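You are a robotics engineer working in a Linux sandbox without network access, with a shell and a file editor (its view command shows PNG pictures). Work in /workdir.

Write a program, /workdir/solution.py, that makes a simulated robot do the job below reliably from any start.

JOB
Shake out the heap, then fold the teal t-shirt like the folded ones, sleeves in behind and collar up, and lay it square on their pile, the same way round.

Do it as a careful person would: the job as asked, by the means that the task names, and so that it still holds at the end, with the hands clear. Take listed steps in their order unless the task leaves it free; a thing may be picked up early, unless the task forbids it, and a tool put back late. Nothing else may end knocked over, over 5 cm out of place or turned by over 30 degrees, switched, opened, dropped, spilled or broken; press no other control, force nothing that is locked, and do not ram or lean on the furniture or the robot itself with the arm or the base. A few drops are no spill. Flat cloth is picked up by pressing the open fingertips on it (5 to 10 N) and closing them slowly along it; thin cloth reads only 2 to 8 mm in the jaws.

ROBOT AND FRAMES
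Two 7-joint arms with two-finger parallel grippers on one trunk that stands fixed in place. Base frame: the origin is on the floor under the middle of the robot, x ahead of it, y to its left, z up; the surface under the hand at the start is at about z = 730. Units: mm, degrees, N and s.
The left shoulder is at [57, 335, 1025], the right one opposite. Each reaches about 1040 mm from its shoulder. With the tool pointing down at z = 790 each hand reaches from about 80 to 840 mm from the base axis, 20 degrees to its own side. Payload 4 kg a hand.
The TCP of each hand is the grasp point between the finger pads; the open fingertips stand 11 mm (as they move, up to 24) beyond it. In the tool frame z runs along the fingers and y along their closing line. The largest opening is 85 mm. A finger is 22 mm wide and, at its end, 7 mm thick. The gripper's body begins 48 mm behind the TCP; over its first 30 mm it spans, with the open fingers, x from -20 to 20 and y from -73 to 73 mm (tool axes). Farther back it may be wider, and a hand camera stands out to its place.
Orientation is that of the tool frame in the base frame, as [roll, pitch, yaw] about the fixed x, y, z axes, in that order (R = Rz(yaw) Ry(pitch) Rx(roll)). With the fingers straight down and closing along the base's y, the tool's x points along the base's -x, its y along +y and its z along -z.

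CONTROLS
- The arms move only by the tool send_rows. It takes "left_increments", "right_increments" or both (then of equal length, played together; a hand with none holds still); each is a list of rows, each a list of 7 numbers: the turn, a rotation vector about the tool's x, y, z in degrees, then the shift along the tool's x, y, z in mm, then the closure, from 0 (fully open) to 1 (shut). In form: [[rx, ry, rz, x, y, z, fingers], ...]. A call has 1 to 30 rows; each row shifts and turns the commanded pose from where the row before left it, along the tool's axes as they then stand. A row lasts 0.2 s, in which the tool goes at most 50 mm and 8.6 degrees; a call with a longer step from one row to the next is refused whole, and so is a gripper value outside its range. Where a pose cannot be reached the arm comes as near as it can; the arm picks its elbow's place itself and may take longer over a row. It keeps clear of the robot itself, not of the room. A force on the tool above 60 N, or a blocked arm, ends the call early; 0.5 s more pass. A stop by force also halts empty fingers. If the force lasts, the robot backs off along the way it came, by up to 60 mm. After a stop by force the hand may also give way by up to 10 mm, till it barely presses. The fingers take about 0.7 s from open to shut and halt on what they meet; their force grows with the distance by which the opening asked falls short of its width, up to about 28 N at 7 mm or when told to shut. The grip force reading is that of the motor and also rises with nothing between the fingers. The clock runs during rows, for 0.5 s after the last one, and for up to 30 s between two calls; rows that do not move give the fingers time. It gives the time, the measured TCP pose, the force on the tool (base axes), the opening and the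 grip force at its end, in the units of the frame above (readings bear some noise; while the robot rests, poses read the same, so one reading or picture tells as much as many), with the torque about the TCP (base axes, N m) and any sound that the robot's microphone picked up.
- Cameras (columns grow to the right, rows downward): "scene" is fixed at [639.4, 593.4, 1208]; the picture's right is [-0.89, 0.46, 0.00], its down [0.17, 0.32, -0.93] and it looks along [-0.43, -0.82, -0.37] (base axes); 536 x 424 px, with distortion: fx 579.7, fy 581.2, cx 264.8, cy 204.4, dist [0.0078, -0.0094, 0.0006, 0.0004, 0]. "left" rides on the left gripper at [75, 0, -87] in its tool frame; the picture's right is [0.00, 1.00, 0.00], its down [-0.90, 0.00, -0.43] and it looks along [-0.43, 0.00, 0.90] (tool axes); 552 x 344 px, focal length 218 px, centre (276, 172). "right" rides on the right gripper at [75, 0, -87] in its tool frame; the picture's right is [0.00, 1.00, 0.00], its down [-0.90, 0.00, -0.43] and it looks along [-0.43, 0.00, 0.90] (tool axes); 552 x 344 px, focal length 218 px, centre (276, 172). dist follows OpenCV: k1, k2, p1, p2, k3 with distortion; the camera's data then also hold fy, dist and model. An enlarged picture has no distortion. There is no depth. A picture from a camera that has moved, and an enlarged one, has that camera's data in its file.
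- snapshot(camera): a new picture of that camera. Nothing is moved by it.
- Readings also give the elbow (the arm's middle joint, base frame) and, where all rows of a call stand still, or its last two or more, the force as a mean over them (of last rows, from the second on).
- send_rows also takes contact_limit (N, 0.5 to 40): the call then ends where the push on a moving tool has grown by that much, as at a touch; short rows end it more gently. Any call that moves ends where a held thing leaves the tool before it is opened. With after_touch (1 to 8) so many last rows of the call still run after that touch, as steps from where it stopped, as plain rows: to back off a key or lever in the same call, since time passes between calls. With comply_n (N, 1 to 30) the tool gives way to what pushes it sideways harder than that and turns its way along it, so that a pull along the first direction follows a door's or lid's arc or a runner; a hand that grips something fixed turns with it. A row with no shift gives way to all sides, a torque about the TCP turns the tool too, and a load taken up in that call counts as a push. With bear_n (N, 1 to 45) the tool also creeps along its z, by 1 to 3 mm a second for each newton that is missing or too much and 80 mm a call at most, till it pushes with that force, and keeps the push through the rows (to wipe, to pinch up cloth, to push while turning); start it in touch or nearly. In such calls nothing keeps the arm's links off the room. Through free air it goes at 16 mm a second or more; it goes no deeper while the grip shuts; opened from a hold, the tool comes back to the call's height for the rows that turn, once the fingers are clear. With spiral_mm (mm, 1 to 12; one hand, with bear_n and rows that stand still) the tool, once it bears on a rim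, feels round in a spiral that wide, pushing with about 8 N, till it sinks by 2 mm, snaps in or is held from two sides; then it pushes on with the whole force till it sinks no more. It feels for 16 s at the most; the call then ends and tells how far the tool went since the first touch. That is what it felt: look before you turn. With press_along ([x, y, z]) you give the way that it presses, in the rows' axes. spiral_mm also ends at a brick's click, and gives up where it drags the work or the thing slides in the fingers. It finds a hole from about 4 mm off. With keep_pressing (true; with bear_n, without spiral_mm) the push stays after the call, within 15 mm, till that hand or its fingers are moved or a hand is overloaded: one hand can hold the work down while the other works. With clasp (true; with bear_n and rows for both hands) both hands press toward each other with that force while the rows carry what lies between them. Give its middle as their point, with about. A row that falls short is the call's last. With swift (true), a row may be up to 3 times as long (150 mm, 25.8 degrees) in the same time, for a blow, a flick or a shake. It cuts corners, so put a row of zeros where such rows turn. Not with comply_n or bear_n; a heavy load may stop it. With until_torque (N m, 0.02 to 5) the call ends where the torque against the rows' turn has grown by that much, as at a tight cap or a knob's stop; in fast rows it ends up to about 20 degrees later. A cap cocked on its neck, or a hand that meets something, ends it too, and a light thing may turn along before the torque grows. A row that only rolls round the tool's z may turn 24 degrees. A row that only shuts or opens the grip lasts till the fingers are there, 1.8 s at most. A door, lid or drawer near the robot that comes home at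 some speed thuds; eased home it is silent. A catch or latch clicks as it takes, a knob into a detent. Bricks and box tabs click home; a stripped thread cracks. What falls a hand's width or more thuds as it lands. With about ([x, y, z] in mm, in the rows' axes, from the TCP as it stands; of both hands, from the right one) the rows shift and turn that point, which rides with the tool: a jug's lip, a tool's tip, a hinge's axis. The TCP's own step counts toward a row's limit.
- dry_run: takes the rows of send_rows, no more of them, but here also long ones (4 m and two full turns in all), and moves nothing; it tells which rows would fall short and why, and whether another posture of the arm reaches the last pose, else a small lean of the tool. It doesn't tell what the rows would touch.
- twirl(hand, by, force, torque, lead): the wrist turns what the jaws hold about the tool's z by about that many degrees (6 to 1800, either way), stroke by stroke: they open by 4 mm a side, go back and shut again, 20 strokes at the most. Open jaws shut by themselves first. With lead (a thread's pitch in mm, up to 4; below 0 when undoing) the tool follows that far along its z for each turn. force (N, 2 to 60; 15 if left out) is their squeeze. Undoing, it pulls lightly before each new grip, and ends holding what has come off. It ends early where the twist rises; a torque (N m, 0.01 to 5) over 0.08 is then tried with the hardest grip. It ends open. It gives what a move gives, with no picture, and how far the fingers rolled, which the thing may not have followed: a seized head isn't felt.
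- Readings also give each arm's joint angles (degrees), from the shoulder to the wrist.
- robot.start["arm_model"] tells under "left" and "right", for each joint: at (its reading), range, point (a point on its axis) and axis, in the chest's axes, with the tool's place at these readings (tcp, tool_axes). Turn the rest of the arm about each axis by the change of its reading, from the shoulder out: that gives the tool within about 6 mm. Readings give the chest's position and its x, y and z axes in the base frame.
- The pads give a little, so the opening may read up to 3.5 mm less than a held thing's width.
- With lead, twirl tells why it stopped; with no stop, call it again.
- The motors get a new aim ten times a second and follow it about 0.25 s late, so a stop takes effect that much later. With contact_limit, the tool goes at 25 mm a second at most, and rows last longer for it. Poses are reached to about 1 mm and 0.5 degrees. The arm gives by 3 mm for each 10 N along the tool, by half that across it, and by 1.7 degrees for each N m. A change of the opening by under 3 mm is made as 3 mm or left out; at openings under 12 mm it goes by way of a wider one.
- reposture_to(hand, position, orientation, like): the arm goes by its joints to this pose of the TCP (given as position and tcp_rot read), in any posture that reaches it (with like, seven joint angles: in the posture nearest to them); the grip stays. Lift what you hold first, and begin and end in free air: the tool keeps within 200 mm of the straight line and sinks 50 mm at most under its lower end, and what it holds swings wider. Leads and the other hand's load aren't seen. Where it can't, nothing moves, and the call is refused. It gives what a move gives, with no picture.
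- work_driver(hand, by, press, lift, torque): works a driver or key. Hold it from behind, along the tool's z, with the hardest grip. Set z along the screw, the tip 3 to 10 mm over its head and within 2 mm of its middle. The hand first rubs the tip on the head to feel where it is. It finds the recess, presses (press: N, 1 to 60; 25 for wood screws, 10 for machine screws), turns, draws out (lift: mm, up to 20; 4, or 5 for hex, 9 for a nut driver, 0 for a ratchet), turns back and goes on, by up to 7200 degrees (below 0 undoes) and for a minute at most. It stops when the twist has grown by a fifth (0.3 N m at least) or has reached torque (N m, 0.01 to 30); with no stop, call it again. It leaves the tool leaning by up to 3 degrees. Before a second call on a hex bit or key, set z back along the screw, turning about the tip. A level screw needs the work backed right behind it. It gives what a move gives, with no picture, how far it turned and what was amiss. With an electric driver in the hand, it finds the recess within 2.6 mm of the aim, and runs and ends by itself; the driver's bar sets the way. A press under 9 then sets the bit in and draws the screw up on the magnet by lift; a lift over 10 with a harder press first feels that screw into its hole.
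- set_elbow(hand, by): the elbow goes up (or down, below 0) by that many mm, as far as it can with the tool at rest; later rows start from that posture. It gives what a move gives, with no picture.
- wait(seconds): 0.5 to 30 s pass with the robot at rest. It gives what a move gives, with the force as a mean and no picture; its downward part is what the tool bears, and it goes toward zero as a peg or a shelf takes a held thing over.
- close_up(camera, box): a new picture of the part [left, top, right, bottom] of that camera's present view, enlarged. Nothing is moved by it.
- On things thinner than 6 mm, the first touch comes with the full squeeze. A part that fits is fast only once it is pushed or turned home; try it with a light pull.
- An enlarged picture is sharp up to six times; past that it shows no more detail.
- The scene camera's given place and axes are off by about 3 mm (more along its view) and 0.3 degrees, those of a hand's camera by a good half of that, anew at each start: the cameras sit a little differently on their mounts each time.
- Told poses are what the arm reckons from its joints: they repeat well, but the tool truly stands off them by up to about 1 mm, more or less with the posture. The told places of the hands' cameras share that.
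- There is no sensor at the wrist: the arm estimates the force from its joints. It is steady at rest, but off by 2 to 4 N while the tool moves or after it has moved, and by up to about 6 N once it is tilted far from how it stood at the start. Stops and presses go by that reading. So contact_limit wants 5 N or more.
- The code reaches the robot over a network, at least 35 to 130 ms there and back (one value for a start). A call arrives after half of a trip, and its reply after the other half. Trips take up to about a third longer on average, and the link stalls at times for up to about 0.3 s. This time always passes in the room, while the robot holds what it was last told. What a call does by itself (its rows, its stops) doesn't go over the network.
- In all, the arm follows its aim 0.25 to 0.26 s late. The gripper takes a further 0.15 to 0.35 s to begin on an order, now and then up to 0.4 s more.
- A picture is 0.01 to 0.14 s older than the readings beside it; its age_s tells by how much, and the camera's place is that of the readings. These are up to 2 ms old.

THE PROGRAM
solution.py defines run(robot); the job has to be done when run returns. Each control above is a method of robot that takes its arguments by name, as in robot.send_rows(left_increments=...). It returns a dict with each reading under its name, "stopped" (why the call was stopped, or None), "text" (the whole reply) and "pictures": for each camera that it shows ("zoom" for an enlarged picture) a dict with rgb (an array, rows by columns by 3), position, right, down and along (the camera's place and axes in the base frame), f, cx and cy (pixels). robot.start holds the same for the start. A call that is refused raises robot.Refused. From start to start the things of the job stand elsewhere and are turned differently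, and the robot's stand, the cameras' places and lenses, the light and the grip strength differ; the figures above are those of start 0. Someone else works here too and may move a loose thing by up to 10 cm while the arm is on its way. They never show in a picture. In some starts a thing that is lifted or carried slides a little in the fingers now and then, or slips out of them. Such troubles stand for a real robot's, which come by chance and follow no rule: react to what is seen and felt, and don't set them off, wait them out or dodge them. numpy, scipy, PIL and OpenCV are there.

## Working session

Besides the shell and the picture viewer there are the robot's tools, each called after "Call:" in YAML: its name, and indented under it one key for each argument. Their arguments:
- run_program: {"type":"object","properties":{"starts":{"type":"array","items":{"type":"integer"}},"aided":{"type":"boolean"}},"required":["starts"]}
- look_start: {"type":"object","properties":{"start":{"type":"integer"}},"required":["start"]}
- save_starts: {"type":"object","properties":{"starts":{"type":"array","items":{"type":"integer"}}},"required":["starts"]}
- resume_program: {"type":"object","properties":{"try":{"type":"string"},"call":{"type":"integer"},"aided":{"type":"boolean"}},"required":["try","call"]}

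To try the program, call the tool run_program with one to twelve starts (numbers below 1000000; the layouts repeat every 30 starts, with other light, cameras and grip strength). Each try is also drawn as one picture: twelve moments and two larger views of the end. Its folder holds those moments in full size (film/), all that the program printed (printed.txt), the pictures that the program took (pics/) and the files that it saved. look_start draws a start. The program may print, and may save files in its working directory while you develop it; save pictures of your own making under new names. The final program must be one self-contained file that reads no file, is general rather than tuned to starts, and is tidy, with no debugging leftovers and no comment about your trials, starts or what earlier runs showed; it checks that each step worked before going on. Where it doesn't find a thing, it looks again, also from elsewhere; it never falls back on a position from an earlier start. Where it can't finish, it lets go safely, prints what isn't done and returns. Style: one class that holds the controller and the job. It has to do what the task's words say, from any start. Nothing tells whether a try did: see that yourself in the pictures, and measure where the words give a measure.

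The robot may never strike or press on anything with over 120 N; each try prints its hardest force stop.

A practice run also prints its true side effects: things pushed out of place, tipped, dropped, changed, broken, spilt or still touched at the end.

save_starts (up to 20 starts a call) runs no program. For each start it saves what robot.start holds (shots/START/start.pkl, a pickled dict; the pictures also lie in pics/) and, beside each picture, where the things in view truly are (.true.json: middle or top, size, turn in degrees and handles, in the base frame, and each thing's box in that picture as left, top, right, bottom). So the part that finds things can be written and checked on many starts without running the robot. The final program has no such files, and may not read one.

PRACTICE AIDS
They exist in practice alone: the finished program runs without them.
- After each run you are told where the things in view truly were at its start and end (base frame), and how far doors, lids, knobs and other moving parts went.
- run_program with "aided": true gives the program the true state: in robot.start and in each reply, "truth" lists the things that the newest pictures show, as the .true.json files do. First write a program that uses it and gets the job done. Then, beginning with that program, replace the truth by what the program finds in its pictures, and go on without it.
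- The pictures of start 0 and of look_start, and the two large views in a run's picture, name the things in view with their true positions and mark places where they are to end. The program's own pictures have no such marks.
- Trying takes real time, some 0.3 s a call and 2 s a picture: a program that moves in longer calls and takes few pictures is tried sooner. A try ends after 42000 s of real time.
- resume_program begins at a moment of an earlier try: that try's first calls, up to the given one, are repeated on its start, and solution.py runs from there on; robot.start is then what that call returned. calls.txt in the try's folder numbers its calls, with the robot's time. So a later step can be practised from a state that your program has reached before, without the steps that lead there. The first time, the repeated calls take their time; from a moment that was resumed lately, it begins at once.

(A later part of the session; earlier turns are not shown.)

View /workdir/tmp/a.png

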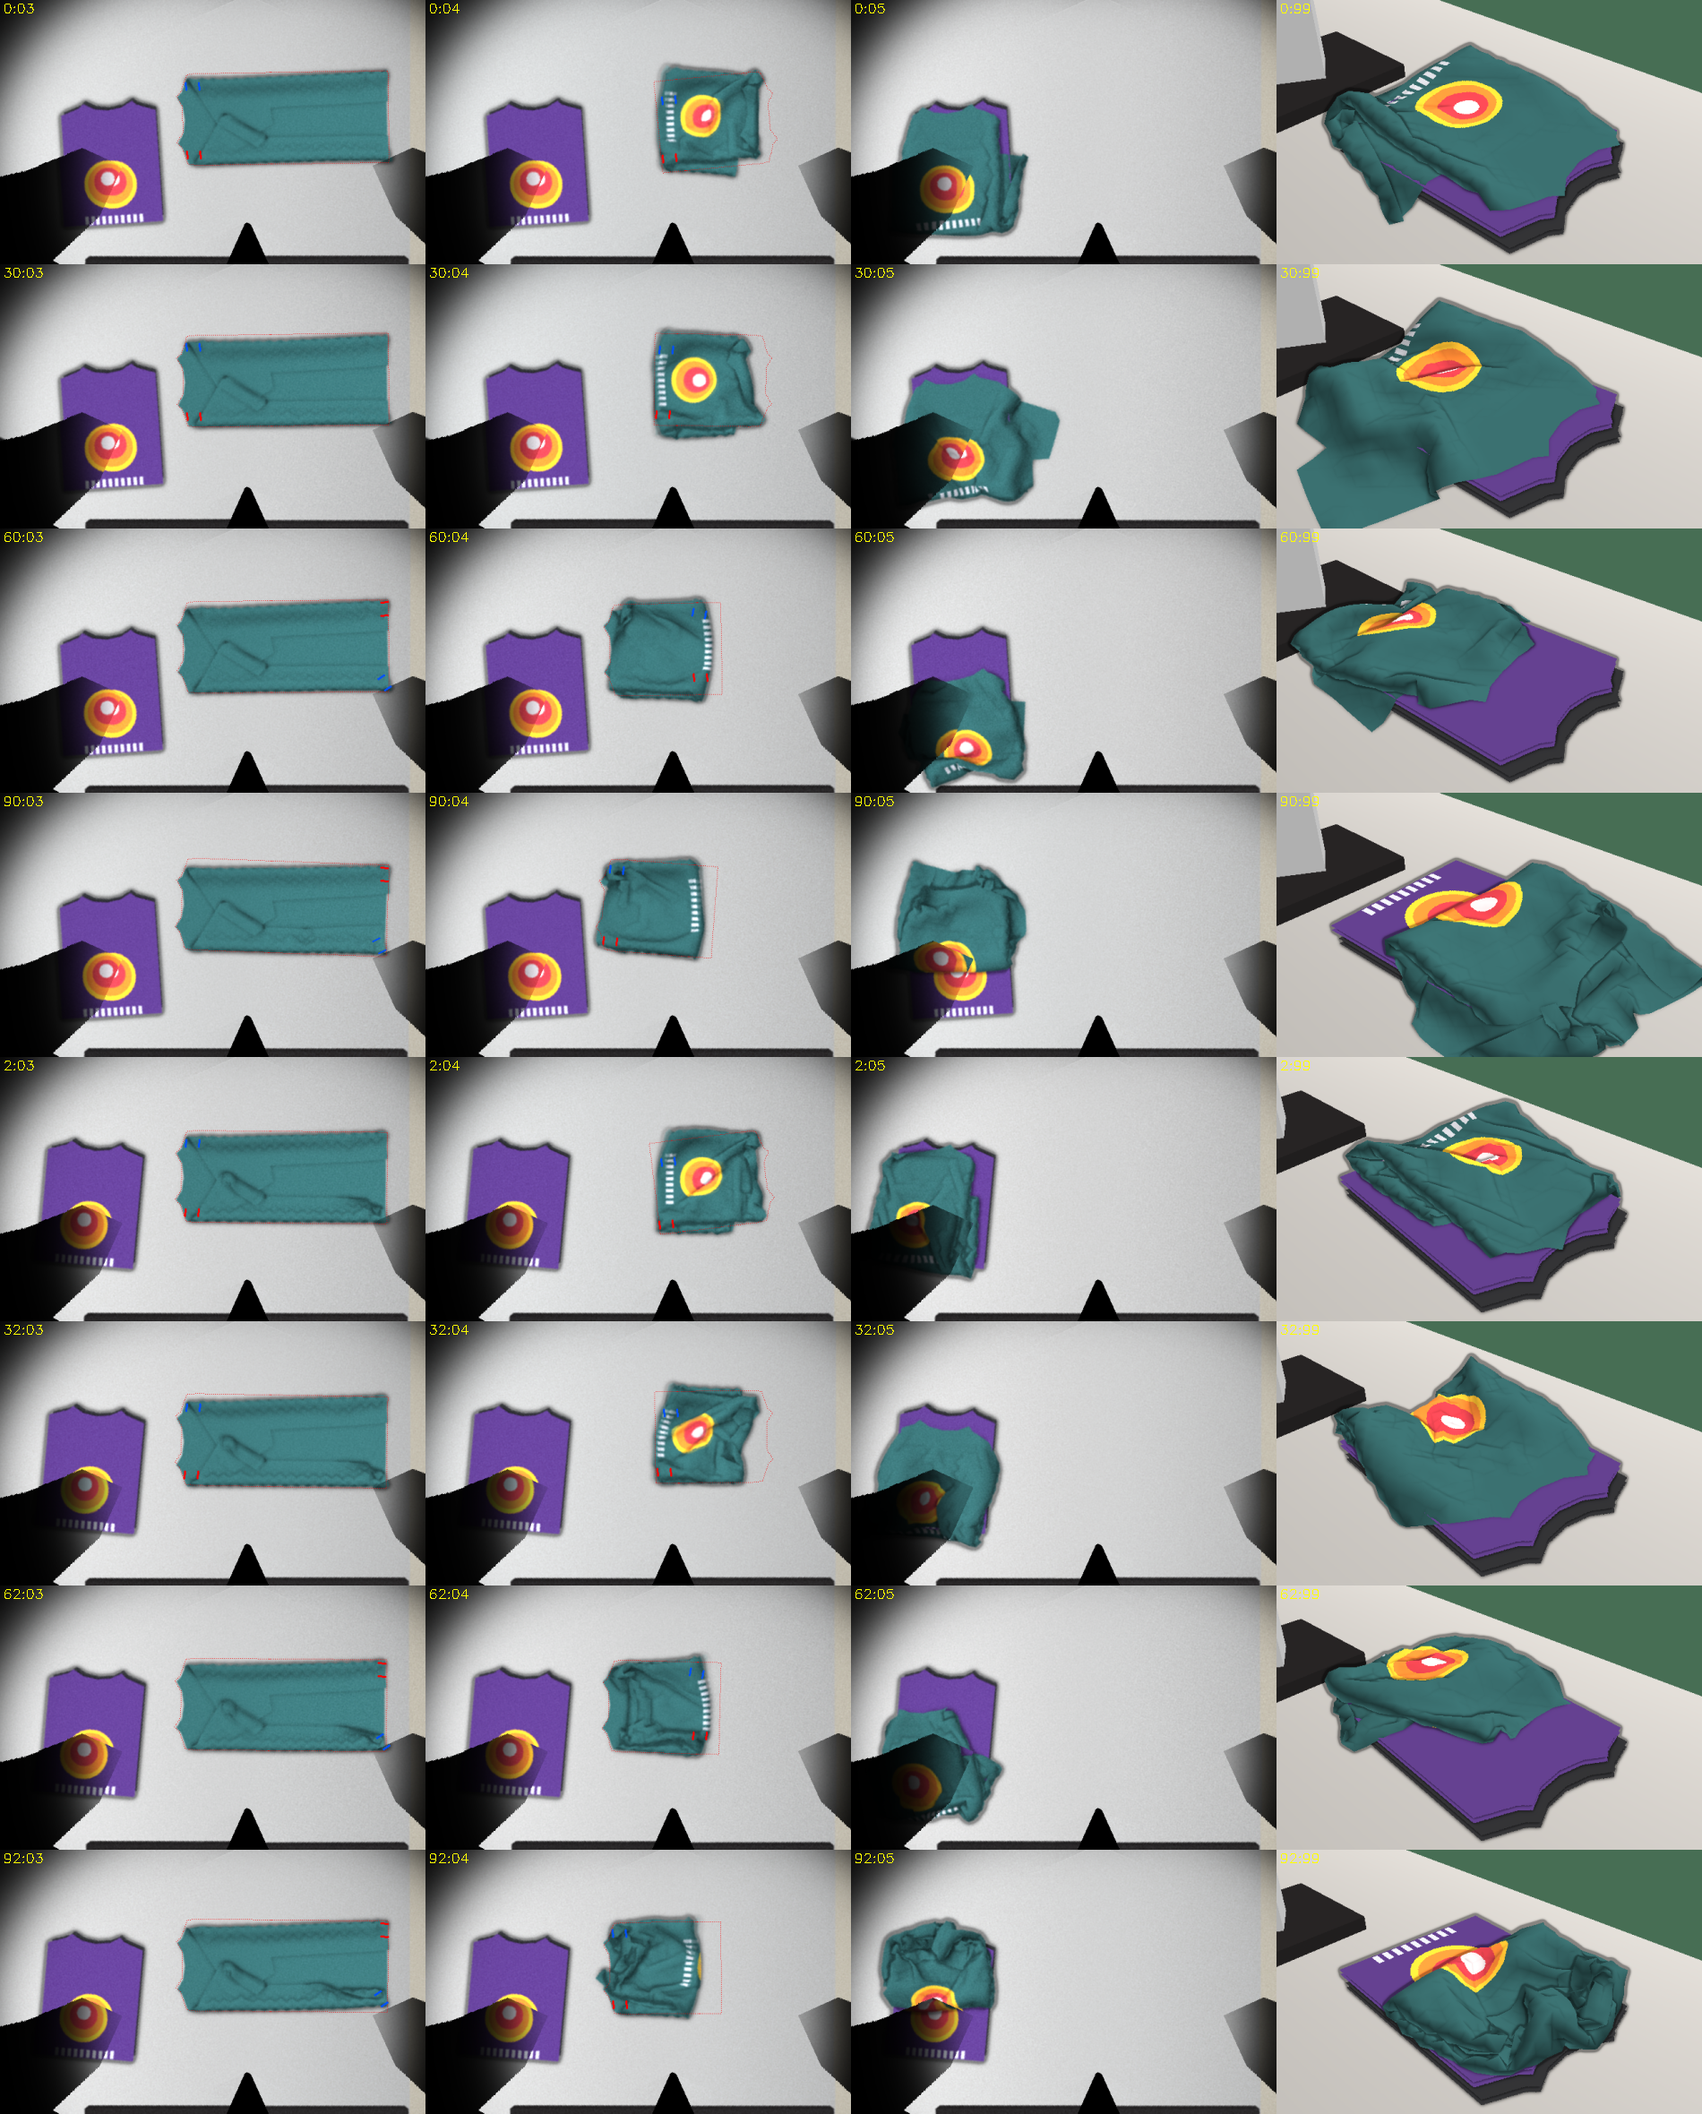

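```bash
cd /workdir; wc -l src/*.py sim/*.py; cat src/main.py
```

```text
   209 src/a_base.py
    90 src/dev.py
   747 src/main.py
    53 src/var.py
   262 sim/cloth.py
    47 sim/free.py
    22 sim/go.py
   175 sim/jit.py
     4 sim/one.py
   269 sim/robot.py
    21 sim/t1.py
    15 sim/t2.py
     6 sim/two.py
    55 sim/x1.py
    17 sim/x2.py
  1992 total
"""Shakes out a heaped t-shirt, folds it and lays it on the pile of folded ones.

Lengths are in mm and angles in degrees. A place on the table is the complex number x + iy.
A place on a shirt is counted from its middle line at the armpits: real toward the collar,
imaginary to the side. A placement (origin, axis) turns the second into the first.
A hand's pose is [x, y, z, yaw, tilt x, tilt y, opening]: yaw is the way its camera stands out,
tilt the way its fingers lean from straight down.
"""
import cv2
import numpy as np
from scipy import ndimage
from scipy.interpolate import PchipInterpolator, interp1d
from scipy.spatial.distance import cdist
from scipy.spatial.transform import Rotation

LEFT, RIGHT = HANDS = ("left", "right")
SIDE = {LEFT: 1, RIGHT: -1}
SHOULDER = {LEFT: np.array([57.0, 335.0, 1025.0]), RIGHT: np.array([57.0, -335.0, 1025.0])}
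UPPER_ARM, FOREARM, HAND = 421.0, 314.0, 310.0
JAW = 40.0
FINGERS_IN_VIEW = np.array([(0, 325), (50, 264), (108, 254), (135, 234), (174, 193), (213, 193),
                            (213, 242), (190, 298), (276, 298), (276, 344), (0, 344)])

TABLE, PILE_TOP = 730.0, 766.0
TOUCH = 25.0
NEAREST, RIGHTMOST, REACH = 215.0, -418.0, 905.0
CELL = 2.0
GRID = (110 + CELL * np.arange(445))[:, None] + 1j * (-540 + CELL * np.arange(665))

HEM, CUFF, COLLAR = -360 + 230j, 116 + 345j, 282 + 70j
HALF_OUTLINE = np.array([HEM, 230j, -7 + 279j, CUFF, 222 + 174j, 250 + 136j, 268 + 84j, COLLAR, 264 + 40j])
PRINT = 35.0
HOLDS = ((HEM, CUFF, 0), (HEM, HEM, 150), (CUFF, CUFF, 200), (CUFF, HEM, 300))
HALF_WIDTH, LENGTH = 139.0, 356.0
CREASE = COLLAR.real - LENGTH


def toward(angle):
    return np.exp(1j * np.radians(angle))


def heading(way):
    return np.angle(way, deg=True)


def unit(way):
    return way / (np.abs(way) + 1e-9)


def dot(a, b):
    return (a * np.conj(b)).real


def flat(point):
    return complex(point[0], point[1])


def wrap(angle, period=360.0):
    return (angle + period / 2) % period - period / 2


def on_side(place, side):
    return complex(place.real, side * place.imag)


def outline(low=-np.inf, high=np.inf, end=-np.inf):
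    """Points and outward normals round the shirt, folded in at two sides and at the hem's end."""
    corners = np.r_[HALF_OUTLINE, HALF_OUTLINE[::-1].conj(), HEM]
    corners = np.maximum(corners.real, end) + 1j * np.clip(corners.imag, low, high)
    walked = np.r_[0, np.cumsum(np.abs(np.diff(corners)) + 1e-6)]
    points = np.interp(np.arange(3, walked[-1], 6), walked, corners)
    return points, 1j * unit(np.roll(points, -1) - np.roll(points, 1))


def cell(places):
    index = (np.asarray(places) - GRID[0, 0]) / CELL
    return np.array([index.real, index.imag])


def sample(field, places):
    return ndimage.map_coordinates(field, cell(np.atleast_1d(places)), order=1, mode="nearest")


def signed_distance(mask):
    """Distance to the edge of a region, below zero inside it."""
    steps = ndimage.distance_transform_edt(~mask) - ndimage.distance_transform_edt(mask)
    return ndimage.gaussian_filter(CELL * (steps - 0.5 * np.sign(steps)), 1)


def slope(field, places):
    return unit(sum(way * (sample(field, places + 4 * way) - sample(field, places - 4 * way)) for way in (1, 1j)))


def largest(mask):
    labels, count = ndimage.label(mask)
    return labels == 1 + np.argmax(np.bincount(labels.ravel())[1:]) if count else mask


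def enclosed(places):
    corners = np.round(cell(places)[::-1].T).astype(np.int32)
    return cv2.fillPoly(np.zeros(GRID.shape, np.uint8), [corners], 1) > 0


class ShirtFolder:
    ACROSS = 0

    def __init__(self, robot):
        self.robot = robot
        self.state = robot.start
        self.aim = {hand: self.start_pose(hand) for hand in HANDS}
        self.queue = []
        self.twist = {}
        self.pictures = []
        self.shirt = self.distance = self.ink = None
        self.pile = self.placement = None
        self.mishaps = 0

    # ------------------------------------------------------------------ arms

    def position(self, hand):
        return np.array(self.state[hand + "_position"], float)

    def rotation(self, hand):
        return Rotation.from_euler("xyz", self.state[hand + "_tcp_rot"], degrees=True)

    @staticmethod
    def outward(hand, place):
        return place - flat(SHOULDER[hand])

    def start_pose(self, hand):
        position = self.position(hand)
        near = heading(self.outward(hand, flat(position))) - SIDE[hand] * self.state[hand + "_joint angles"][6]
        yaw = heading(flat(self.rotation(hand).apply([1, 0, 0])))
        return np.array([*position, near + wrap(yaw - near), 0, 0, 85])

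    def lean_range(self, hand, place, z):
        """The least and the greatest outward lean of the fingers with which the arm reaches a point."""
        lean = np.arange(-40.0, 130.0, 0.25)
        out = abs(self.outward(hand, place)) - HAND * np.sin(np.radians(lean))
        up = z - SHOULDER[hand][2] + HAND * np.cos(np.radians(lean))
        span = np.hypot(out, up)
        bend = np.arccos(np.clip((FOREARM ** 2 + span ** 2 - UPPER_ARM ** 2) / (2 * FOREARM * span), -1, 1))
        wrist = np.degrees(np.arctan2(up, out) - bend) - lean + 90
        excess = np.maximum.reduce([span - 718, 275 - span, 170 - out, 3 * (wrist - 105), 0 * lean])
        best = np.flatnonzero(excess <= excess.min())
        return lean[best[0]], lean[best[-1]]

    def frame(self, hand, pose):
        out, tilt = unit(self.outward(hand, flat(pose))), flat(pose[4:6])
        tilt += out * (np.clip(dot(tilt, out), *self.lean_range(hand, flat(pose), pose[2])) - dot(tilt, out))
        return (Rotation.from_rotvec([tilt.imag, -tilt.real, 0], degrees=True)
                * Rotation.from_euler("xz", [180, pose[3]], degrees=True))

    def joints(self, hand, pose):
        """Where foot, shoulder, elbow, wrist and TCP are when the elbow is at its highest."""
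        shoulder, wrist = SHOULDER[hand], pose[:3] - self.frame(hand, pose).apply([0, 0, HAND])
        span = np.linalg.norm(wrist - shoulder)
        way = (wrist - shoulder) / span
        along = min((UPPER_ARM ** 2 + span ** 2 - FOREARM ** 2) / (2 * span), UPPER_ARM)
        up = ([0, 0, 1] - way[2] * way) / np.hypot(way[0], way[1])
        elbow = shoulder + along * way + np.sqrt(UPPER_ARM ** 2 - along ** 2) * up
        return np.array([[*shoulder[:2], TABLE], shoulder, elbow, wrist, pose[:3]])

    def go(self, poses):
        """Takes free hands to poses, each as soon as the other arm leaves it room."""
        self.send()
        waiting = [hand for hand, pose in poses.items() if np.abs(pose - self.aim[hand])[:6].max() > 1]
        waiting.sort(key=lambda hand: -self.clearance({**self.aim, hand: poses[hand]}))
        for hand in waiting:
            try:
                self.reposture(hand, poses[hand])
            except self.robot.Refused:
                self.glide({hand: poses[hand]})
                self.send()

    def reposture(self, hand, pose):
        """Takes a free hand to a pose by its joints, with the elbow high and a little inward."""
        _, shoulder, elbow, wrist, tcp = self.joints(hand, pose)
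        out = unit(flat(wrist - shoulder))
        upper, fore, tool = (np.degrees(np.arctan2(dot(flat(link), out), link[2])) for link in (elbow - shoulder, wrist - elbow, tcp - wrist))
        like = [-SIDE[hand] * heading(out), upper, 8, fore - upper, 0, wrap(tool - fore), SIDE[hand] * (heading(out) - pose[3])]
        self.state = self.robot.reposture_to(hand=hand, position=pose[:3].tolist(), like=[float(angle) for angle in like],
                                             orientation=self.frame(hand, pose).as_euler("xyz", degrees=True).tolist())
        self.aim = {**self.aim, hand: np.r_[pose[:6], self.aim[hand][6]]}

    def clearance(self, poses):
        """The least distance between the middle lines of the two arms."""
        share = np.linspace(0, 1, 8)[:, None, None]
        arms = (self.joints(hand, pose) for hand, pose in poses.items())
        return cdist(*((arm[:-1] + share * np.diff(arm, axis=0)).reshape(-1, 3) for arm in arms)).min()

    def make_room(self, poses, level=False):
        """Leans the hand that is nearer to the robot outward till the arms are well apart.

        With level it leans only about the line along which its fingers close.
        """
        hand = min(poses, key=lambda hand: poses[hand][0])
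        way = unit(self.outward(hand, flat(poses[hand])))
        if level:
            way = toward(poses[hand][3]) * np.sign(dot(way, toward(poses[hand][3])))
        for _ in range(9):
            if len(poses) < 2 or self.clearance(poses) > 165:
                break
            poses[hand][4:6] += 5 * way.real, 5 * way.imag
        return poses

    def within_reach(self, hand, places):
        """Where a hand can pinch without its wrist meeting the side wall or its own foot."""
        out = np.abs(self.outward(hand, places))
        wrist = self.outward(hand, places).imag * np.maximum(280 / out, 1) + SHOULDER[hand][1]
        return (200 < out) & (out < REACH) & (np.real(places) > NEAREST) & (wrist > RIGHTMOST)

    def room_for_both(self, places):
        return self.clearance({hand: self.pose(hand, place, TABLE + 80) for hand, place in places.items()}) > 140

    def pose(self, hand, place=None, z=None, yaw=None, tilt=0j, opening=None):
        """The hand's aimed pose with the given parts changed."""
        place = flat(self.aim[hand]) if place is None else place
        given = [place.real, place.imag, z, yaw, tilt.real, tilt.imag, opening]
        return np.array([old if new is None else new for old, new in zip(self.aim[hand], given)], float)

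    def pair(self, middle, line, span, z):
        """Poses of the two holding hands, the left one lying toward the heading line from the right one."""
        return self.make_room({hand: self.pose(hand, middle + SIDE[hand] * span / 2 * toward(line), z, line + self.twist[hand])
                               for hand in HANDS})

    def held_line(self):
        left, right = flat(self.aim[LEFT]), flat(self.aim[RIGHT])
        return (left + right) / 2, 90 + wrap(heading(left - right) - 90), abs(left - right)

    def glide(self, *stops, speed=600.0, ease=True):
        """Queues one even move through the stops, each a dict of poses by hand."""
        keys = [self.aim]
        for stop in stops:
            keys.append({**keys[-1], **stop})
        ways = {hand: interp1d(np.linspace(0, 1, len(keys)), [key[hand] for key in keys], axis=0) for hand in HANDS}
        share = np.linspace(0, 1, len(stops) * max(3, 24 // len(stops)) + 1)
        cost = np.full(len(share) - 1, 1e-4)
        for hand, way in ways.items():
            poses = way(share)
            frames = Rotation.concatenate([self.frame(hand, pose) for pose in poses])
            turns = np.degrees((frames[:-1].inv() * frames[1:]).magnitude())
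            shifts = np.linalg.norm(np.diff(poses[:, :3], axis=0), axis=1)
            cost = np.maximum.reduce([cost, turns / (20 if speed > 200 else 7), shifts / (speed * 0.2)])
        total = np.r_[0, np.cumsum(cost)]
        rows = np.ones(max(1, int(np.ceil(total[-1] + ease - 0.05))))
        rows[[0, -1]] = 0.5 if ease else 1.0
        for at in np.interp(np.cumsum(rows) / rows.sum() * total[-1], total, share):
            self.queue.append({hand: way(at) for hand, way in ways.items()})
        self.aim = keys[-1]

    def pause(self, rows):
        self.queue += [{hand: pose.copy() for hand, pose in self.aim.items()}] * rows

    def increments(self, hand, poses):
        position, frame, rows = self.position(hand), self.rotation(hand), []
        for pose in poses:
            turn = (frame.inv() * self.frame(hand, pose)).as_rotvec(degrees=True)
            shift = frame.inv().apply(pose[:3] - position)
            turn *= min(1, 25 / max(np.linalg.norm(turn), 1e-9))
            shift *= min(1, 148 / max(np.linalg.norm(shift), 1e-9))
            rows.append([float(value) for value in (*turn, *shift, np.clip(1 - pose[6] / 85, 0, 1))])
            position, frame = position + frame.apply(shift), frame * Rotation.from_rotvec(turn, degrees=True)
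        return rows

    def send(self, hands=HANDS, **options):
        """Plays the queued rows. A stop that was not asked for or a lost hold raises RuntimeError."""
        while self.queue:
            batch, self.queue = self.queue[:30], self.queue[30:]
            rows = {hand + "_increments": self.increments(hand, [row[hand] for row in batch]) for hand in hands}
            steps = np.concatenate(list(rows.values()))
            if np.linalg.norm(steps[:, :3], axis=1).max() > 8.5 or np.linalg.norm(steps[:, 3:6], axis=1).max() > 49.5:
                rows["swift"] = True
            self.state = self.robot.send_rows(**rows, **options)
            if self.state["stopped"]:
                self.queue = []
                self.aim = dict(min(batch, key=lambda row: sum(np.linalg.norm(row[hand][:3] - self.position(hand)) for hand in hands)))
                self.settle()
                if "contact_limit" not in options:
                    raise RuntimeError(self.state["stopped"])
        self.check_hold()

    def settle(self):
        """Takes the places where the hands are as their aims."""
        self.aim = {hand: np.r_[self.position(hand), self.aim[hand][3:]] for hand in HANDS}

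    def check_hold(self):
        for hand in self.twist:
            if self.state[hand + "_grip_width"] < 1.0:
                raise RuntimeError(f"the {hand} hand is empty")

    # ------------------------------------------------------------------ gripping

    def level_grip(self, hand, place, yaw):
        """The nearest yaw, and the tilt, with which both fingertips reach the table at a place."""
        out = heading(self.outward(hand, place))
        lean = np.clip(0, *self.lean_range(hand, place, TABLE + 50))
        limit = max(55 - 1.5 * abs(lean), 0) if lean else 90
        off = np.clip(wrap(yaw - out, 180), -limit, limit)
        return yaw + off - wrap(yaw - out, 180), toward(out + off) * lean / np.cos(np.radians(off))

    def off_pile(self, places):
        """How far outside the pile's edges places lie, below zero on it."""
        places = (places - self.pile[0]) / self.pile[1] - CREASE - LENGTH / 2
        return np.maximum(np.abs(np.real(places)) - LENGTH / 2, np.abs(np.imag(places)) - HALF_WIDTH)

    def floor(self, place, margin=0.0):
        return PILE_TOP if self.off_pile(place) < margin else TABLE

    def grip_near(self, hand, place, yaw, radius=120):
        """The place nearest to the given one where both fingertips come down on the shirt, and the yaw there."""
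        yaw = self.level_grip(hand, place, yaw)[0]
< truncated lines 330-490 >
... column - 60), toward(4 * turn)))
            left_out = ((distance < -6) & ~enclosed(origin + axis * points)).sum() * CELL ** 2
            results.append((matched - left_out / 50, (origin, axis)))
        return max(results, key=lambda result: result[0])[1]

    def on_shirt(self, places):
        return self.placement[0] + self.placement[1] * places

    def cloth(self, placement):
        """The places that the shirt covers, counted as on a shirt at this placement."""
        return (GRID[self.shirt] - placement[0]) / placement[1]

    def misfit(self, shape):
        """By how much the shirt falls short of each point of an outline, and how far it sticks out of it."""
        places = self.on_shirt(shape[0])
        return sample(self.distance, places), signed_distance(enclosed(places))[self.shirt].max()

    def face_up(self):
        return (self.ink & (np.abs(GRID - self.on_shirt(PRINT)) < 85)).sum() * CELL ** 2 > 3000

    def edge_at(self, side, start, end):
        """How far from its middle line the shirt ends on one side, at every 20 mm along it."""
        cloth = self.cloth(self.placement)
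        bands = (side * cloth.imag[np.abs(cloth.real - along) < 4] for along in np.arange(start, end, 20))
        return np.array([band.max(initial=0) for band in bands])

    # ------------------------------------------------------------------ shaking out

    def hang_and_trail(self, height):
        """Lifts the shirt in the right hand, shakes it and draws it out on the table, up to a height of the hand.

        Gives its loose tip, the heading in which that points and the length from the hand to it.
        """
        top, end = 680 + 130j, 330 - 390j
        self.glide({RIGHT: self.pose(RIGHT, z=TABLE + 200)},
                   {RIGHT: self.pose(RIGHT, top, 1540, heading(self.outward(RIGHT, top)))}, speed=550)
        for shift, z in ((-40j, 1450), (0, 1540), (-40j, 1450), (0, 1540)):
            self.glide({RIGHT: self.pose(RIGHT, top + shift, z)}, ease=False)
        self.pause(2)
        self.glide({RIGHT: self.pose(RIGHT, end, TABLE + height, heading(self.outward(RIGHT, end)))}, speed=400)
        self.look([LEFT], 380)
        cloth = GRID[self.shirt]
        tip = cloth[np.argmax(dot(cloth, top - end))]
        return tip, heading(top - end), abs(tip - end) + 0.55 * (height - TOUCH)

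    def lay_by_diagonal(self):
        """Hangs the shirt from its lowest tip till it hangs from corner to corner, and lays it down by these."""
        middle = GRID[self.shirt].mean()
        cloth = GRID[self.shirt & (self.distance < -12) & self.within_reach(RIGHT, GRID) & (self.off_pile(GRID) > 45)]
        tip = cloth[np.argmax(np.abs(cloth - middle))] if len(cloth) else middle
        self.go({LEFT: self.look_pose(LEFT, 380)})
        self.pinch({RIGHT: self.grip_near(RIGHT, tip, heading(middle - tip), 400)})
        tip, way, length = self.hang_and_trail(110)
        for _ in range(4):
            self.release()
            self.pinch({RIGHT: self.grip_near(RIGHT, tip, way)})
            tip, way, length = self.hang_and_trail(230)
            if length > 640:
                break
        self.pinch({LEFT: self.grip_near(LEFT, tip, way)}, way, [(450 + 0j, 100, 700)])
        self.twist[RIGHT] = self.aim[RIGHT][3] - way
        self.hang_and_lay(400 - 405j, 100, 440, length - 60, 800)

    def hang_and_lay(self, end, line, drop, slack, longest):
        """Lifts the shirt in both hands, pulls it taut, shakes it and lays it down toward the robot.

        The right hand ends at end. The cloth hangs by drop and becomes taut between two spans.
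        """
        away, top = toward(line - 90), TABLE + TOUCH + drop + 15
        start = end + longest / 2 * toward(line) + away * min(drop + 20, 600)
        self.carry(start - 90 * away, line, slack, top)
        self.send()
        self.settle()
        self.glide(self.pair(start - 90 * away, line, longest, top), speed=50, ease=False)
        self.send(contact_limit=6)
        span = self.held_line()[2]
        for back, dip in ((180, 50), (70, 0), (180, 50)):
            self.glide(self.pair(start - back * away, line, span, top - dip), ease=False)
        self.glide(self.pair(start, line, span, top), speed=450, ease=False)
        self.pause(1)
        middle = end + span / 2 * toward(line)
        stops = [self.pair(middle + back * away, line, span, TABLE + TOUCH + rise) for back, rise in ((30, 28), (0, 12))]
        for stop in stops:
            stop[LEFT][2] += self.floor(flat(stops[1][LEFT]), 60) - TABLE
        self.glide(*stops, speed=400)
        self.release()

    def carry(self, middle, line, span, z):
        """Queues lifting the pair of hands and swinging them round to a pose."""
        start, (middle0, line0, span0) = dict(self.aim), self.held_line()
        stops = []
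        for share in np.linspace(0, 1, 9)[1:]:
            across = share ** 1.5
            stop = self.pair(middle0 + across * (middle - middle0), line0 + across * (line - line0), span0 + share * (span - span0), z)
            for hand, pose in stop.items():
                pose[2] += (1 - share) * (start[hand][2] - z)
                pose[3] += (1 - share) * (start[hand][3] - line0 - self.twist[hand])
            stops.append(stop)
        self.glide(*stops, speed=500)

    def corner(self, corner):
        """The tip of the cloth that stands for a corner of the fitted outline, and how far off it lies."""
        place = self.on_shirt(corner)
        cloth = GRID[self.shirt]
        tip = cloth[np.argmax(dot(cloth - place, self.placement[1] * unit(corner + 80)) - 0.3 * np.abs(cloth - place))]
        return tip, abs(tip - place)

    def corner_grip(self, hand, corner, line):
        """The grip at a corner and how far it lies from where the outline has that corner."""
        tip, off = self.corner(corner)
        place, yaw = self.grip_near(hand, tip, line)
        return (place, yaw), off + abs(place - tip)

    def lay_by_corners(self):
        """Lays the shirt open by two neighbouring corners, if two show; best by one side, collar to the left."""
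        options = []
        for right, left, rank in HOLDS:
            for side in (1, -1):
                corners = {RIGHT: on_side(right, side), LEFT: on_side(left, -side if left == right else side)}
                line = 90 + wrap(heading(self.corner(corners[LEFT])[0] - self.corner(corners[RIGHT])[0]) - 90)
                try:
                    grips, offs = zip(*(self.corner_grip(hand, corners[hand], line) for hand in HANDS))
                except RuntimeError:
                    continue
                places = {hand: grip[0] for hand, grip in zip(HANDS, grips)}
                if max(offs) < 160 and abs(line - 90) < 110 and abs(places[LEFT] - places[RIGHT]) > 280 and self.room_for_both(places):
                    options.append((rank + sum(offs), right, left, line, dict(zip(HANDS, grips))))
        if not options:
            return False
        _, right, left, line, grips = min(options, key=lambda option: option[0])
        end, turned, drop, longest = {(HEM, CUFF): (335 - 408j, 101, 645, 510), (CUFF, HEM): (260 - 260j, 80, 645, 510),
                                      (HEM, HEM): (260 - 360j, 90, 630, 480), (CUFF, CUFF): (320 - 408j, 90, 480, 710)}[right, left]
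        middle = end + longest / 2 * toward(turned)
        self.pinch(grips, line, [(middle, turned, longest), (middle + drop, turned, longest)])
        self.hang_and_lay(end, turned, drop, min(self.held_line()[2], longest - 60), longest)
        return True

    def shake_out(self):
        """One step toward an open shirt. Gives the step to take next."""
        self.placement = self.fit(self.distance, outline())
        gaps, beyond = self.misfit(outline())
        if (np.abs(gaps) < 12).mean() > 0.25 and beyond < 200 and self.lay_by_corners():
            return self.fold_first_side
        self.lay_by_diagonal()
        return self.shake_out

    # ------------------------------------------------------------------ folding

    def fold_over(self, side, width):
        """Turns one side of the face-down shirt in, by its hem corner and its cuff, along a line at this width."""
        origin, axis = self.placement
        grips = {hand: self.grip_near(hand, self.on_shirt(on_side(corner, side)), heading(axis))
                 for hand, corner in ((RIGHT, HEM + 12 - 20j), (LEFT, CUFF - 8 - 28j))}
        self.pinch(grips, heading(axis), [(self.on_shirt(-120), heading(axis), 460)])
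        inward = -1j * side * axis
        travel = {hand: 2 * (dot(origin - place, inward) - width) - {LEFT: 46, RIGHT: 26}[hand] for hand, (place, _) in grips.items()}
        self.glide(*({hand: self.pose(hand, grips[hand][0] + inward * travel[hand] * (1 - np.cos(angle)) / 2,
                                      TABLE + TOUCH + 14 * angle / np.pi + np.sin(angle) * (15 + 0.25 * travel[hand]))
                      for hand in HANDS} for angle in np.linspace(0, np.pi, 9)[1:]), speed=280)
        self.release(12 * inward)

    def fold_by_hanging(self):
        """Lifts the face-up shirt along its near fold line and lays it face down with that side on top."""
        line, middle = heading(self.placement[1]), 725 - 125j
        grips = {hand: self.grip_near(hand, self.on_shirt(along + 1j * (HALF_WIDTH + 3)), line) for hand, along in ((RIGHT, HEM.real), (LEFT, 240))}
        span, drop = abs(grips[LEFT][0] - grips[RIGHT][0]) + 8, HALF_WIDTH + CUFF.imag
        self.pinch(grips, line, [(middle - drop, 90, span), (middle, 90, span)])
        self.carry(middle - drop, 90, span, TABLE + TOUCH + drop)
        self.pause(2)
        self.glide(self.pair(middle - 25, 90, span, TABLE + TOUCH + 22), self.pair(middle, 90, span, TABLE + TOUCH + 10), speed=350)
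        self.release()

    def fold_first_side(self):
        self.placement = origin, axis = self.fit(self.distance, outline())
        gaps, beyond = self.misfit(outline())
        if (np.abs(gaps) < 15).mean() < 0.8 or gaps.max() > 45 or beyond > 30:
            return self.shake_out()
        if self.face_up():
            if not self.room_for_both({RIGHT: self.on_shirt(HEM.real + 1j * HALF_WIDTH), LEFT: self.on_shirt(240 + 1j * HALF_WIDTH)}) or axis.imag < -0.2:
                return self.shake_out()
            self.fold_by_hanging()
        else:
            if abs(heading(axis) - 88) > 15 or not 490 < origin.real < 620 or origin.imag > 0:
                return self.shake_out()
            self.fold_over(-1, HALF_WIDTH)
        return self.fold_second_side

    def fold_second_side(self):
        shape = outline(-HALF_WIDTH)
        self.placement = self.fit(self.distance, shape)
        self.placement = self.refine(self.distance, [part[shape[0].imag > 10 - HALF_WIDTH] for part in shape], self.placement)[0]
        gaps, beyond = self.misfit(shape)
        if (np.abs(gaps) < 25).mean() < 0.85 or beyond > 45 or self.face_up() or self.placement[1].imag < 0.9:
            return self.fold_first_side()
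        self.fold_over(1, (3 * HALF_WIDTH - np.median(self.edge_at(-1, -320, 200))) / 2)
        return self.fold_in_half

    def fold_in_half(self):
        shape = outline(-HALF_WIDTH, HALF_WIDTH)
        self.placement = self.refine(self.distance, shape, self.placement)[0]
        gaps, beyond = self.misfit(shape)
        if (np.abs(gaps) < 25).mean() < 0.85 or beyond > 45:
            return self.fold_second_side()
        axis = self.placement[1]
        line = heading(axis) - 90
        grips = {hand: self.grip_near(hand, self.on_shirt(262 - 1j * SIDE[hand] * (HALF_WIDTH - 22)), line + self.ACROSS) for hand in HANDS}
        middle, span = (grips[LEFT][0] + grips[RIGHT][0]) / 2, abs(grips[LEFT][0] - grips[RIGHT][0]) + 6 - (JAW - 12) * bool(self.ACROSS)
        held = dot(middle - self.placement[0], axis)
        slide = np.clip((70 - self.on_shirt(CREASE).imag) / axis.imag, 0, 300)
        end = self.on_shirt(2 * CREASE - held + slide + JAW / 2)
        top = middle + axis * (slide - 38)
        self.pinch(grips, line, [(top, line, span), (end, line, span)])
        self.glide(self.pair(middle - 15 * axis, line, span, TABLE + 110), self.pair(top, line, span, TABLE + 140), speed=280)
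        self.glide(*(self.pair(top + (end - top) * (1 - np.cos(angle)) / 2, line, span, TABLE + 140 - 88 * angle / np.pi + 90 * np.sin(angle))
                     for angle in np.linspace(0, np.pi, 9)[1:]), speed=300)
        self.release(-30 * axis)
        self.placement = (self.on_shirt(2 * CREASE + slide), -axis)
        return self.lay_on_pile

    def lay_on_pile(self):
        shape = outline(-HALF_WIDTH, HALF_WIDTH, CREASE)
        self.placement = self.refine(self.distance, shape, self.placement)[0]
        gaps, beyond = self.misfit(shape)
        if (np.abs(gaps) < 30).mean() < 0.8 or beyond > 60 or not self.face_up():
            return self.fold_in_half()
        axis = self.placement[1]
        line = heading(axis) + 90
        grips = {hand: self.grip_near(hand, self.on_shirt(CREASE - 20 + 1j * SIDE[hand] * (HALF_WIDTH - 30)), line) for hand in HANDS}
        middle, span = (grips[LEFT][0] + grips[RIGHT][0]) / 2, abs(grips[LEFT][0] - grips[RIGHT][0]) + 4
        origin, way = self.pile
        final = heading(way) + 90
        places = np.r_[middle, middle - 60 * axis, origin + way * (CREASE + np.array([346 - 110j, 226 - 10j, 116, 12]))]
        keys = np.c_[places.real, places.imag, [line, line, final - 40, final - 8, final, final],
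                     [TABLE + 50, TABLE + 130, PILE_TOP + 130, PILE_TOP + 130, PILE_TOP + 110, PILE_TOP + TOUCH + 18]]
        walked = np.r_[0, np.cumsum(np.abs(np.diff(places)))]
        path = PchipInterpolator(walked, keys)(np.linspace(0, walked[-1], 25))
        self.pinch(grips, line, [(flat(key), key[2], span) for key in path[::6]])
        self.glide(*(self.pair(flat(key), key[2], span, key[3]) for key in path), speed=220)
        self.release()
        self.placement = self.pile
        return self.check_pile

    def check_pile(self):
        self.find_shirt(PILE_TOP + 8)
        return None

    # ------------------------------------------------------------------ the job

    def work(self):
        step, trouble = self.lay_heap_out, "it ran out of tries"
        for _ in range(MOST_STEPS):
            try:
                self.look()
                self.find_pile()
                step, self.mishaps = step(), 0
            except (RuntimeError, self.robot.Refused) as error:
                trouble, self.mishaps = str(error), self.mishaps + 1
                self.put_down()
                if self.mishaps > 2:
                    step, self.mishaps = self.lay_heap_out, 1
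            if step is None:
                return
        self.send()
        print(f"The shirt is not folded on the pile: {trouble}.")

    def lay_heap_out(self):
        self.lay_by_diagonal()
        return self.shake_out


MOST_STEPS = 12


def run(robot):
    ShirtFolder(robot).work()
```

```bash
cd /workdir; sed -n 326,492p src/main.py
```

```text
            rolls, worst = [], 0.0
            for stop in stops:
                cameras = []
                for hand, turn in zip(hands, turns):
                    place, yaw = stop[hand]
                    cameras.append(place + 75 * toward(yaw + turn))
                    rolls.append(abs(yaw + turn - heading(self.outward(hand, place))))
                    worst = max(worst, rolls[-1], -270 - cameras[-1].imag)
                if len(cameras) == 2:
                    worst = max(worst, 245 - abs(cameras[0] - cameras[1]))
            return max(worst, 130) + 0.1 * np.mean(rolls)

        return dict(zip(hands, min((180.0 * (np.array(turns) - 3) for turns in np.ndindex(*[7] * len(hands))), key=strain)))

    def pinch(self, grips, line=0.0, later=()):
        """Presses the open fingertips on the cloth and shuts them. grips: (place, yaw) by hand.

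        later holds (middle, line, span) of the poses that the pair of hands will pass.
        """
        stops = [grips] + [{hand: (middle + SIDE[hand] * span / 2 * toward(turned), grips[hand][1] + turned - line) for hand in grips}
                           for middle, turned, span in later]
        turns, down = self.choose_turns(stops), {}
        for hand, (place, yaw) in grips.items():
            down[hand] = self.pose(hand, place, self.floor(place) + TOUCH + 8, *self.level_grip(hand, place, yaw + turns[hand]), JAW)
        for pose in self.make_room(down, level=True).values():
            pose[:2] -= TOUCH * np.sin(np.radians(pose[4:6]))
        self.go(self.make_room({hand: np.r_[pose[:2], TABLE + 180, pose[3:]] for hand, pose in down.items()}))
        self.glide(down, speed=300)
        self.send()
        if any(np.linalg.norm(self.position(hand)[:2] - down[hand][:2]) > 12 for hand in grips):
            raise RuntimeError("the cloth is out of reach")
        self.twist.update({hand: down[hand][3] - line for hand in grips})
        lean = max(abs(flat(pose[4:6])) for pose in down.values())
        self.squeeze(list(grips), [JAW] * (3 + int(lean / 15)) + [0.8 * JAW, 0.6 * JAW, 0.4 * JAW, 0, 0])
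        weak = [hand for hand in grips if self.state[hand + "_finger_force"] < 14]
        if weak:
            self.squeeze(weak, [max(self.state[hand + "_grip_width"] for hand in weak) + 6] * 2 + [0, 0, 0])

    def squeeze(self, hands, openings):
        """Runs the fingers through these openings while they bear on the cloth."""
        self.settle()
        for step, opening in enumerate(openings):
            self.aim = {**self.aim, **{hand: np.r_[self.aim[hand][0] + 0.2 * (-1) ** step, self.aim[hand][1:6], opening] for hand in hands}}
            self.pause(1)
        self.send(hands, bear_n=8)
        self.settle()

    def release(self, sweep=0j):
        """Queues opening the fingers, brushing them along by sweep and lifting them off the cloth."""
        hands, self.twist = list(self.twist), {}
        self.set_fingers(hands, JAW)
        for shift, rise in ((0j, 1), (0j, 1), (sweep, 4)):
            self.glide({hand: self.pose(hand, flat(self.aim[hand]) + shift, self.aim[hand][2] + rise) for hand in hands}, speed=150, ease=False)
        self.glide({hand: self.pose(hand, z=self.aim[hand][2] + 130) for hand in hands}, speed=400, ease=False)

    def put_down(self):
        """Lowers whatever is still held to the table and lets go of it."""
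        self.queue = []
        hands, self.twist = list(self.twist), {}
        self.settle()
        self.glide({hand: self.pose(hand, z=PILE_TOP + 90) for hand in hands if self.aim[hand][2] > PILE_TOP + 90}, speed=400)
        self.twist = dict.fromkeys(hands or HANDS)
        self.release()

    # ------------------------------------------------------------------ seeing

    def look_pose(self, hand, aside):
        place = 410 + 1j * SIDE[hand] * aside
        out = self.outward(hand, place)
        return self.pose(hand, place, 1340, heading(out), 25 * unit(out))

    def set_fingers(self, hands, opening):
        self.aim = {**self.aim, **{hand: np.r_[self.aim[hand][:6], opening] for hand in hands}}
        self.pause(2)

    def look(self, hands=HANDS, aside=175):
        """Raises the hands, takes their pictures and finds the shirt in them."""
        self.go({hand: self.look_pose(hand, aside) for hand in hands})
        if any(self.aim[hand][6] < 85 for hand in hands):
            self.set_fingers(hands, 85)
            self.send()
        self.pictures = [self.robot.snapshot(camera=hand)["pictures"][hand] for hand in hands]
        self.find_shirt(TABLE + 4)

    def colours(self, z):
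        """Maps, at a height, of where all cameras see the shirt's teal, the pile's purple and a print."""
        fingers = [FINGERS_IN_VIEW, FINGERS_IN_VIEW * [-1, 1] + [552, 0]]
        clear = cv2.fillPoly(np.ones(self.pictures[0]["rgb"].shape[:2], np.float32), fingers, 0)
        shares = np.full((3, *GRID.shape), np.inf)
        for picture in self.pictures:
            rays = np.dstack([GRID.real, GRID.imag, np.full(GRID.shape, z)]) - picture["position"]
            depth = np.maximum(rays @ picture["along"], 1)
            pixels = np.float32(np.dstack([picture[centre] - 0.5 + picture["f"] * (rays @ picture[axis]) / depth
                                           for centre, axis in (("cx", "right"), ("cy", "down"))]))
            seen = cv2.remap(clear, pixels, None, cv2.INTER_LINEAR) > 0.99
            rgb = cv2.GaussianBlur(cv2.remap(np.float32(picture["rgb"]), pixels, None, cv2.INTER_LINEAR), (0, 0), 1)
            brightness = rgb.sum(2)
            table = seen & (brightness > np.percentile(brightness[seen], 55))
            red, green, blue = np.moveaxis(rgb / np.median(rgb[table], 0), 2, 0)
            contrast = np.array([(green - red) / 0.085, (blue - green) / 0.14, (red - blue) / 0.25])
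            shares = np.where(seen, np.minimum(shares, contrast), shares)
        return np.isfinite(shares) & (shares > 1)

    def find_shirt(self, z):
        teal, purple, ink = self.colours(z)
        teal = ndimage.binary_opening(teal)
        if teal.sum() * CELL ** 2 < 8000:
            raise RuntimeError("the shirt is not in view")
        labels = ndimage.label(ink)[0]
        rims = [np.bincount(labels[ndimage.binary_dilation(cloth, iterations=6)], minlength=labels.max() + 1) for cloth in (teal, purple)]
        self.ink = ink & (rims[0] > rims[1])[labels]
        self.shirt = ndimage.binary_fill_holes(largest(ndimage.binary_closing(teal | self.ink, iterations=4)))
        self.distance = signed_distance(self.shirt)

    def find_pile(self):
        """Updates the placement of the pile's top shirt, unless too little of it shows."""
        top = ndimage.binary_fill_holes(largest(ndimage.binary_opening(self.colours(PILE_TOP - 6)[1], iterations=2)))
        if top.sum() * CELL ** 2 > 1.6 * HALF_WIDTH * LENGTH:
            self.pile = self.fit(signed_distance(top), outline(-HALF_WIDTH + 2, HALF_WIDTH - 2, CREASE + 4))

    @staticmethod
    def refine(distance, shape, placement):
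        """Draws an outline onto the nearest edges. Gives its placement and the length that then matches."""
        (points, normals), (origin, axis) = shape, placement
        for reach in (24, 18, 14, 10, 8, 6, 6, 6):
            places = origin + axis * points
            gaps, ways = sample(distance, places), slope(distance, places)
            weights = np.exp(-(gaps / reach) ** 2 / 2) * (dot(ways, axis * normals) > 0.85)
            rates = np.c_[ways.real, ways.imag, dot(ways, 1j * axis * points) / 300]
            step = -np.linalg.solve(rates.T @ (weights[:, None] * rates) + 0.5 * np.eye(3), rates.T @ (weights * gaps))
            origin, axis = origin + flat(step), axis * np.exp(1j * step[2] / 300)
        return (origin, axis), 6 * weights.sum()

    def fit(self, distance, shape):
        """The placement at which an outline follows most of a region's edge and leaves least of it out."""
        edge = GRID[np.abs(distance) < 1][::3]
        points, normals = shape[0][::2], shape[1][::2]
        middle, turns = edge.mean(), heading(slope(distance, edge)[:, None] / normals)
        votes = np.zeros((90, 120, 120), np.float32)
        for change in (-2, -1, 0, 1, 2):
            turn = (np.round(turns / 4).astype(int) + change) % 90
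            origin = (edge[:, None] - toward(4 * turn) * points - middle) / 10 + 60.5 + 60.5j
            np.add.at(votes, (turn, *(np.clip(part, 0, 119).astype(int) for part in (origin.real, origin.imag))), 1)
        votes = ndimage.gaussian_filter(votes, (0.5, 0.9, 0.9), mode="wrap")
        peaks = np.argwhere((votes == ndimage.maximum_filter(votes, 5, mode="wrap")) & (votes > 0))
        results = []
        for turn, row, column in peaks[np.argsort(-votes[tuple(peaks.T)])[:30]]:
            (origin, axis), matched = self.refine(distance, shape, (middle + 10 * complex(row - 60, column - 60), toward(4 * turn)))
            left_out = ((distance < -6) & ~enclosed(origin + axis * points)).sum() * CELL ** 2
            results.append((matched - left_out / 50, (origin, axis)))
        return max(results, key=lambda result: result[0])[1]

    def on_shirt(self, places):
        return self.placement[0] + self.placement[1] * places

    def cloth(self, placement):
        """The places that the shirt covers, counted as on a shirt at this placement."""
        return (GRID[self.shirt] - placement[0]) / placement[1]

    def misfit(self, shape):
        """By how much the shirt falls short of each point of an outline, and how far it sticks out of it."""
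        places = self.on_shirt(shape[0])
        return sample(self.distance, places), signed_distance(enclosed(places))[self.shirt].max()

    def face_up(self):
        return (self.ink & (np.abs(GRID - self.on_shirt(PRINT)) < 85)).sum() * CELL ** 2 > 3000
```

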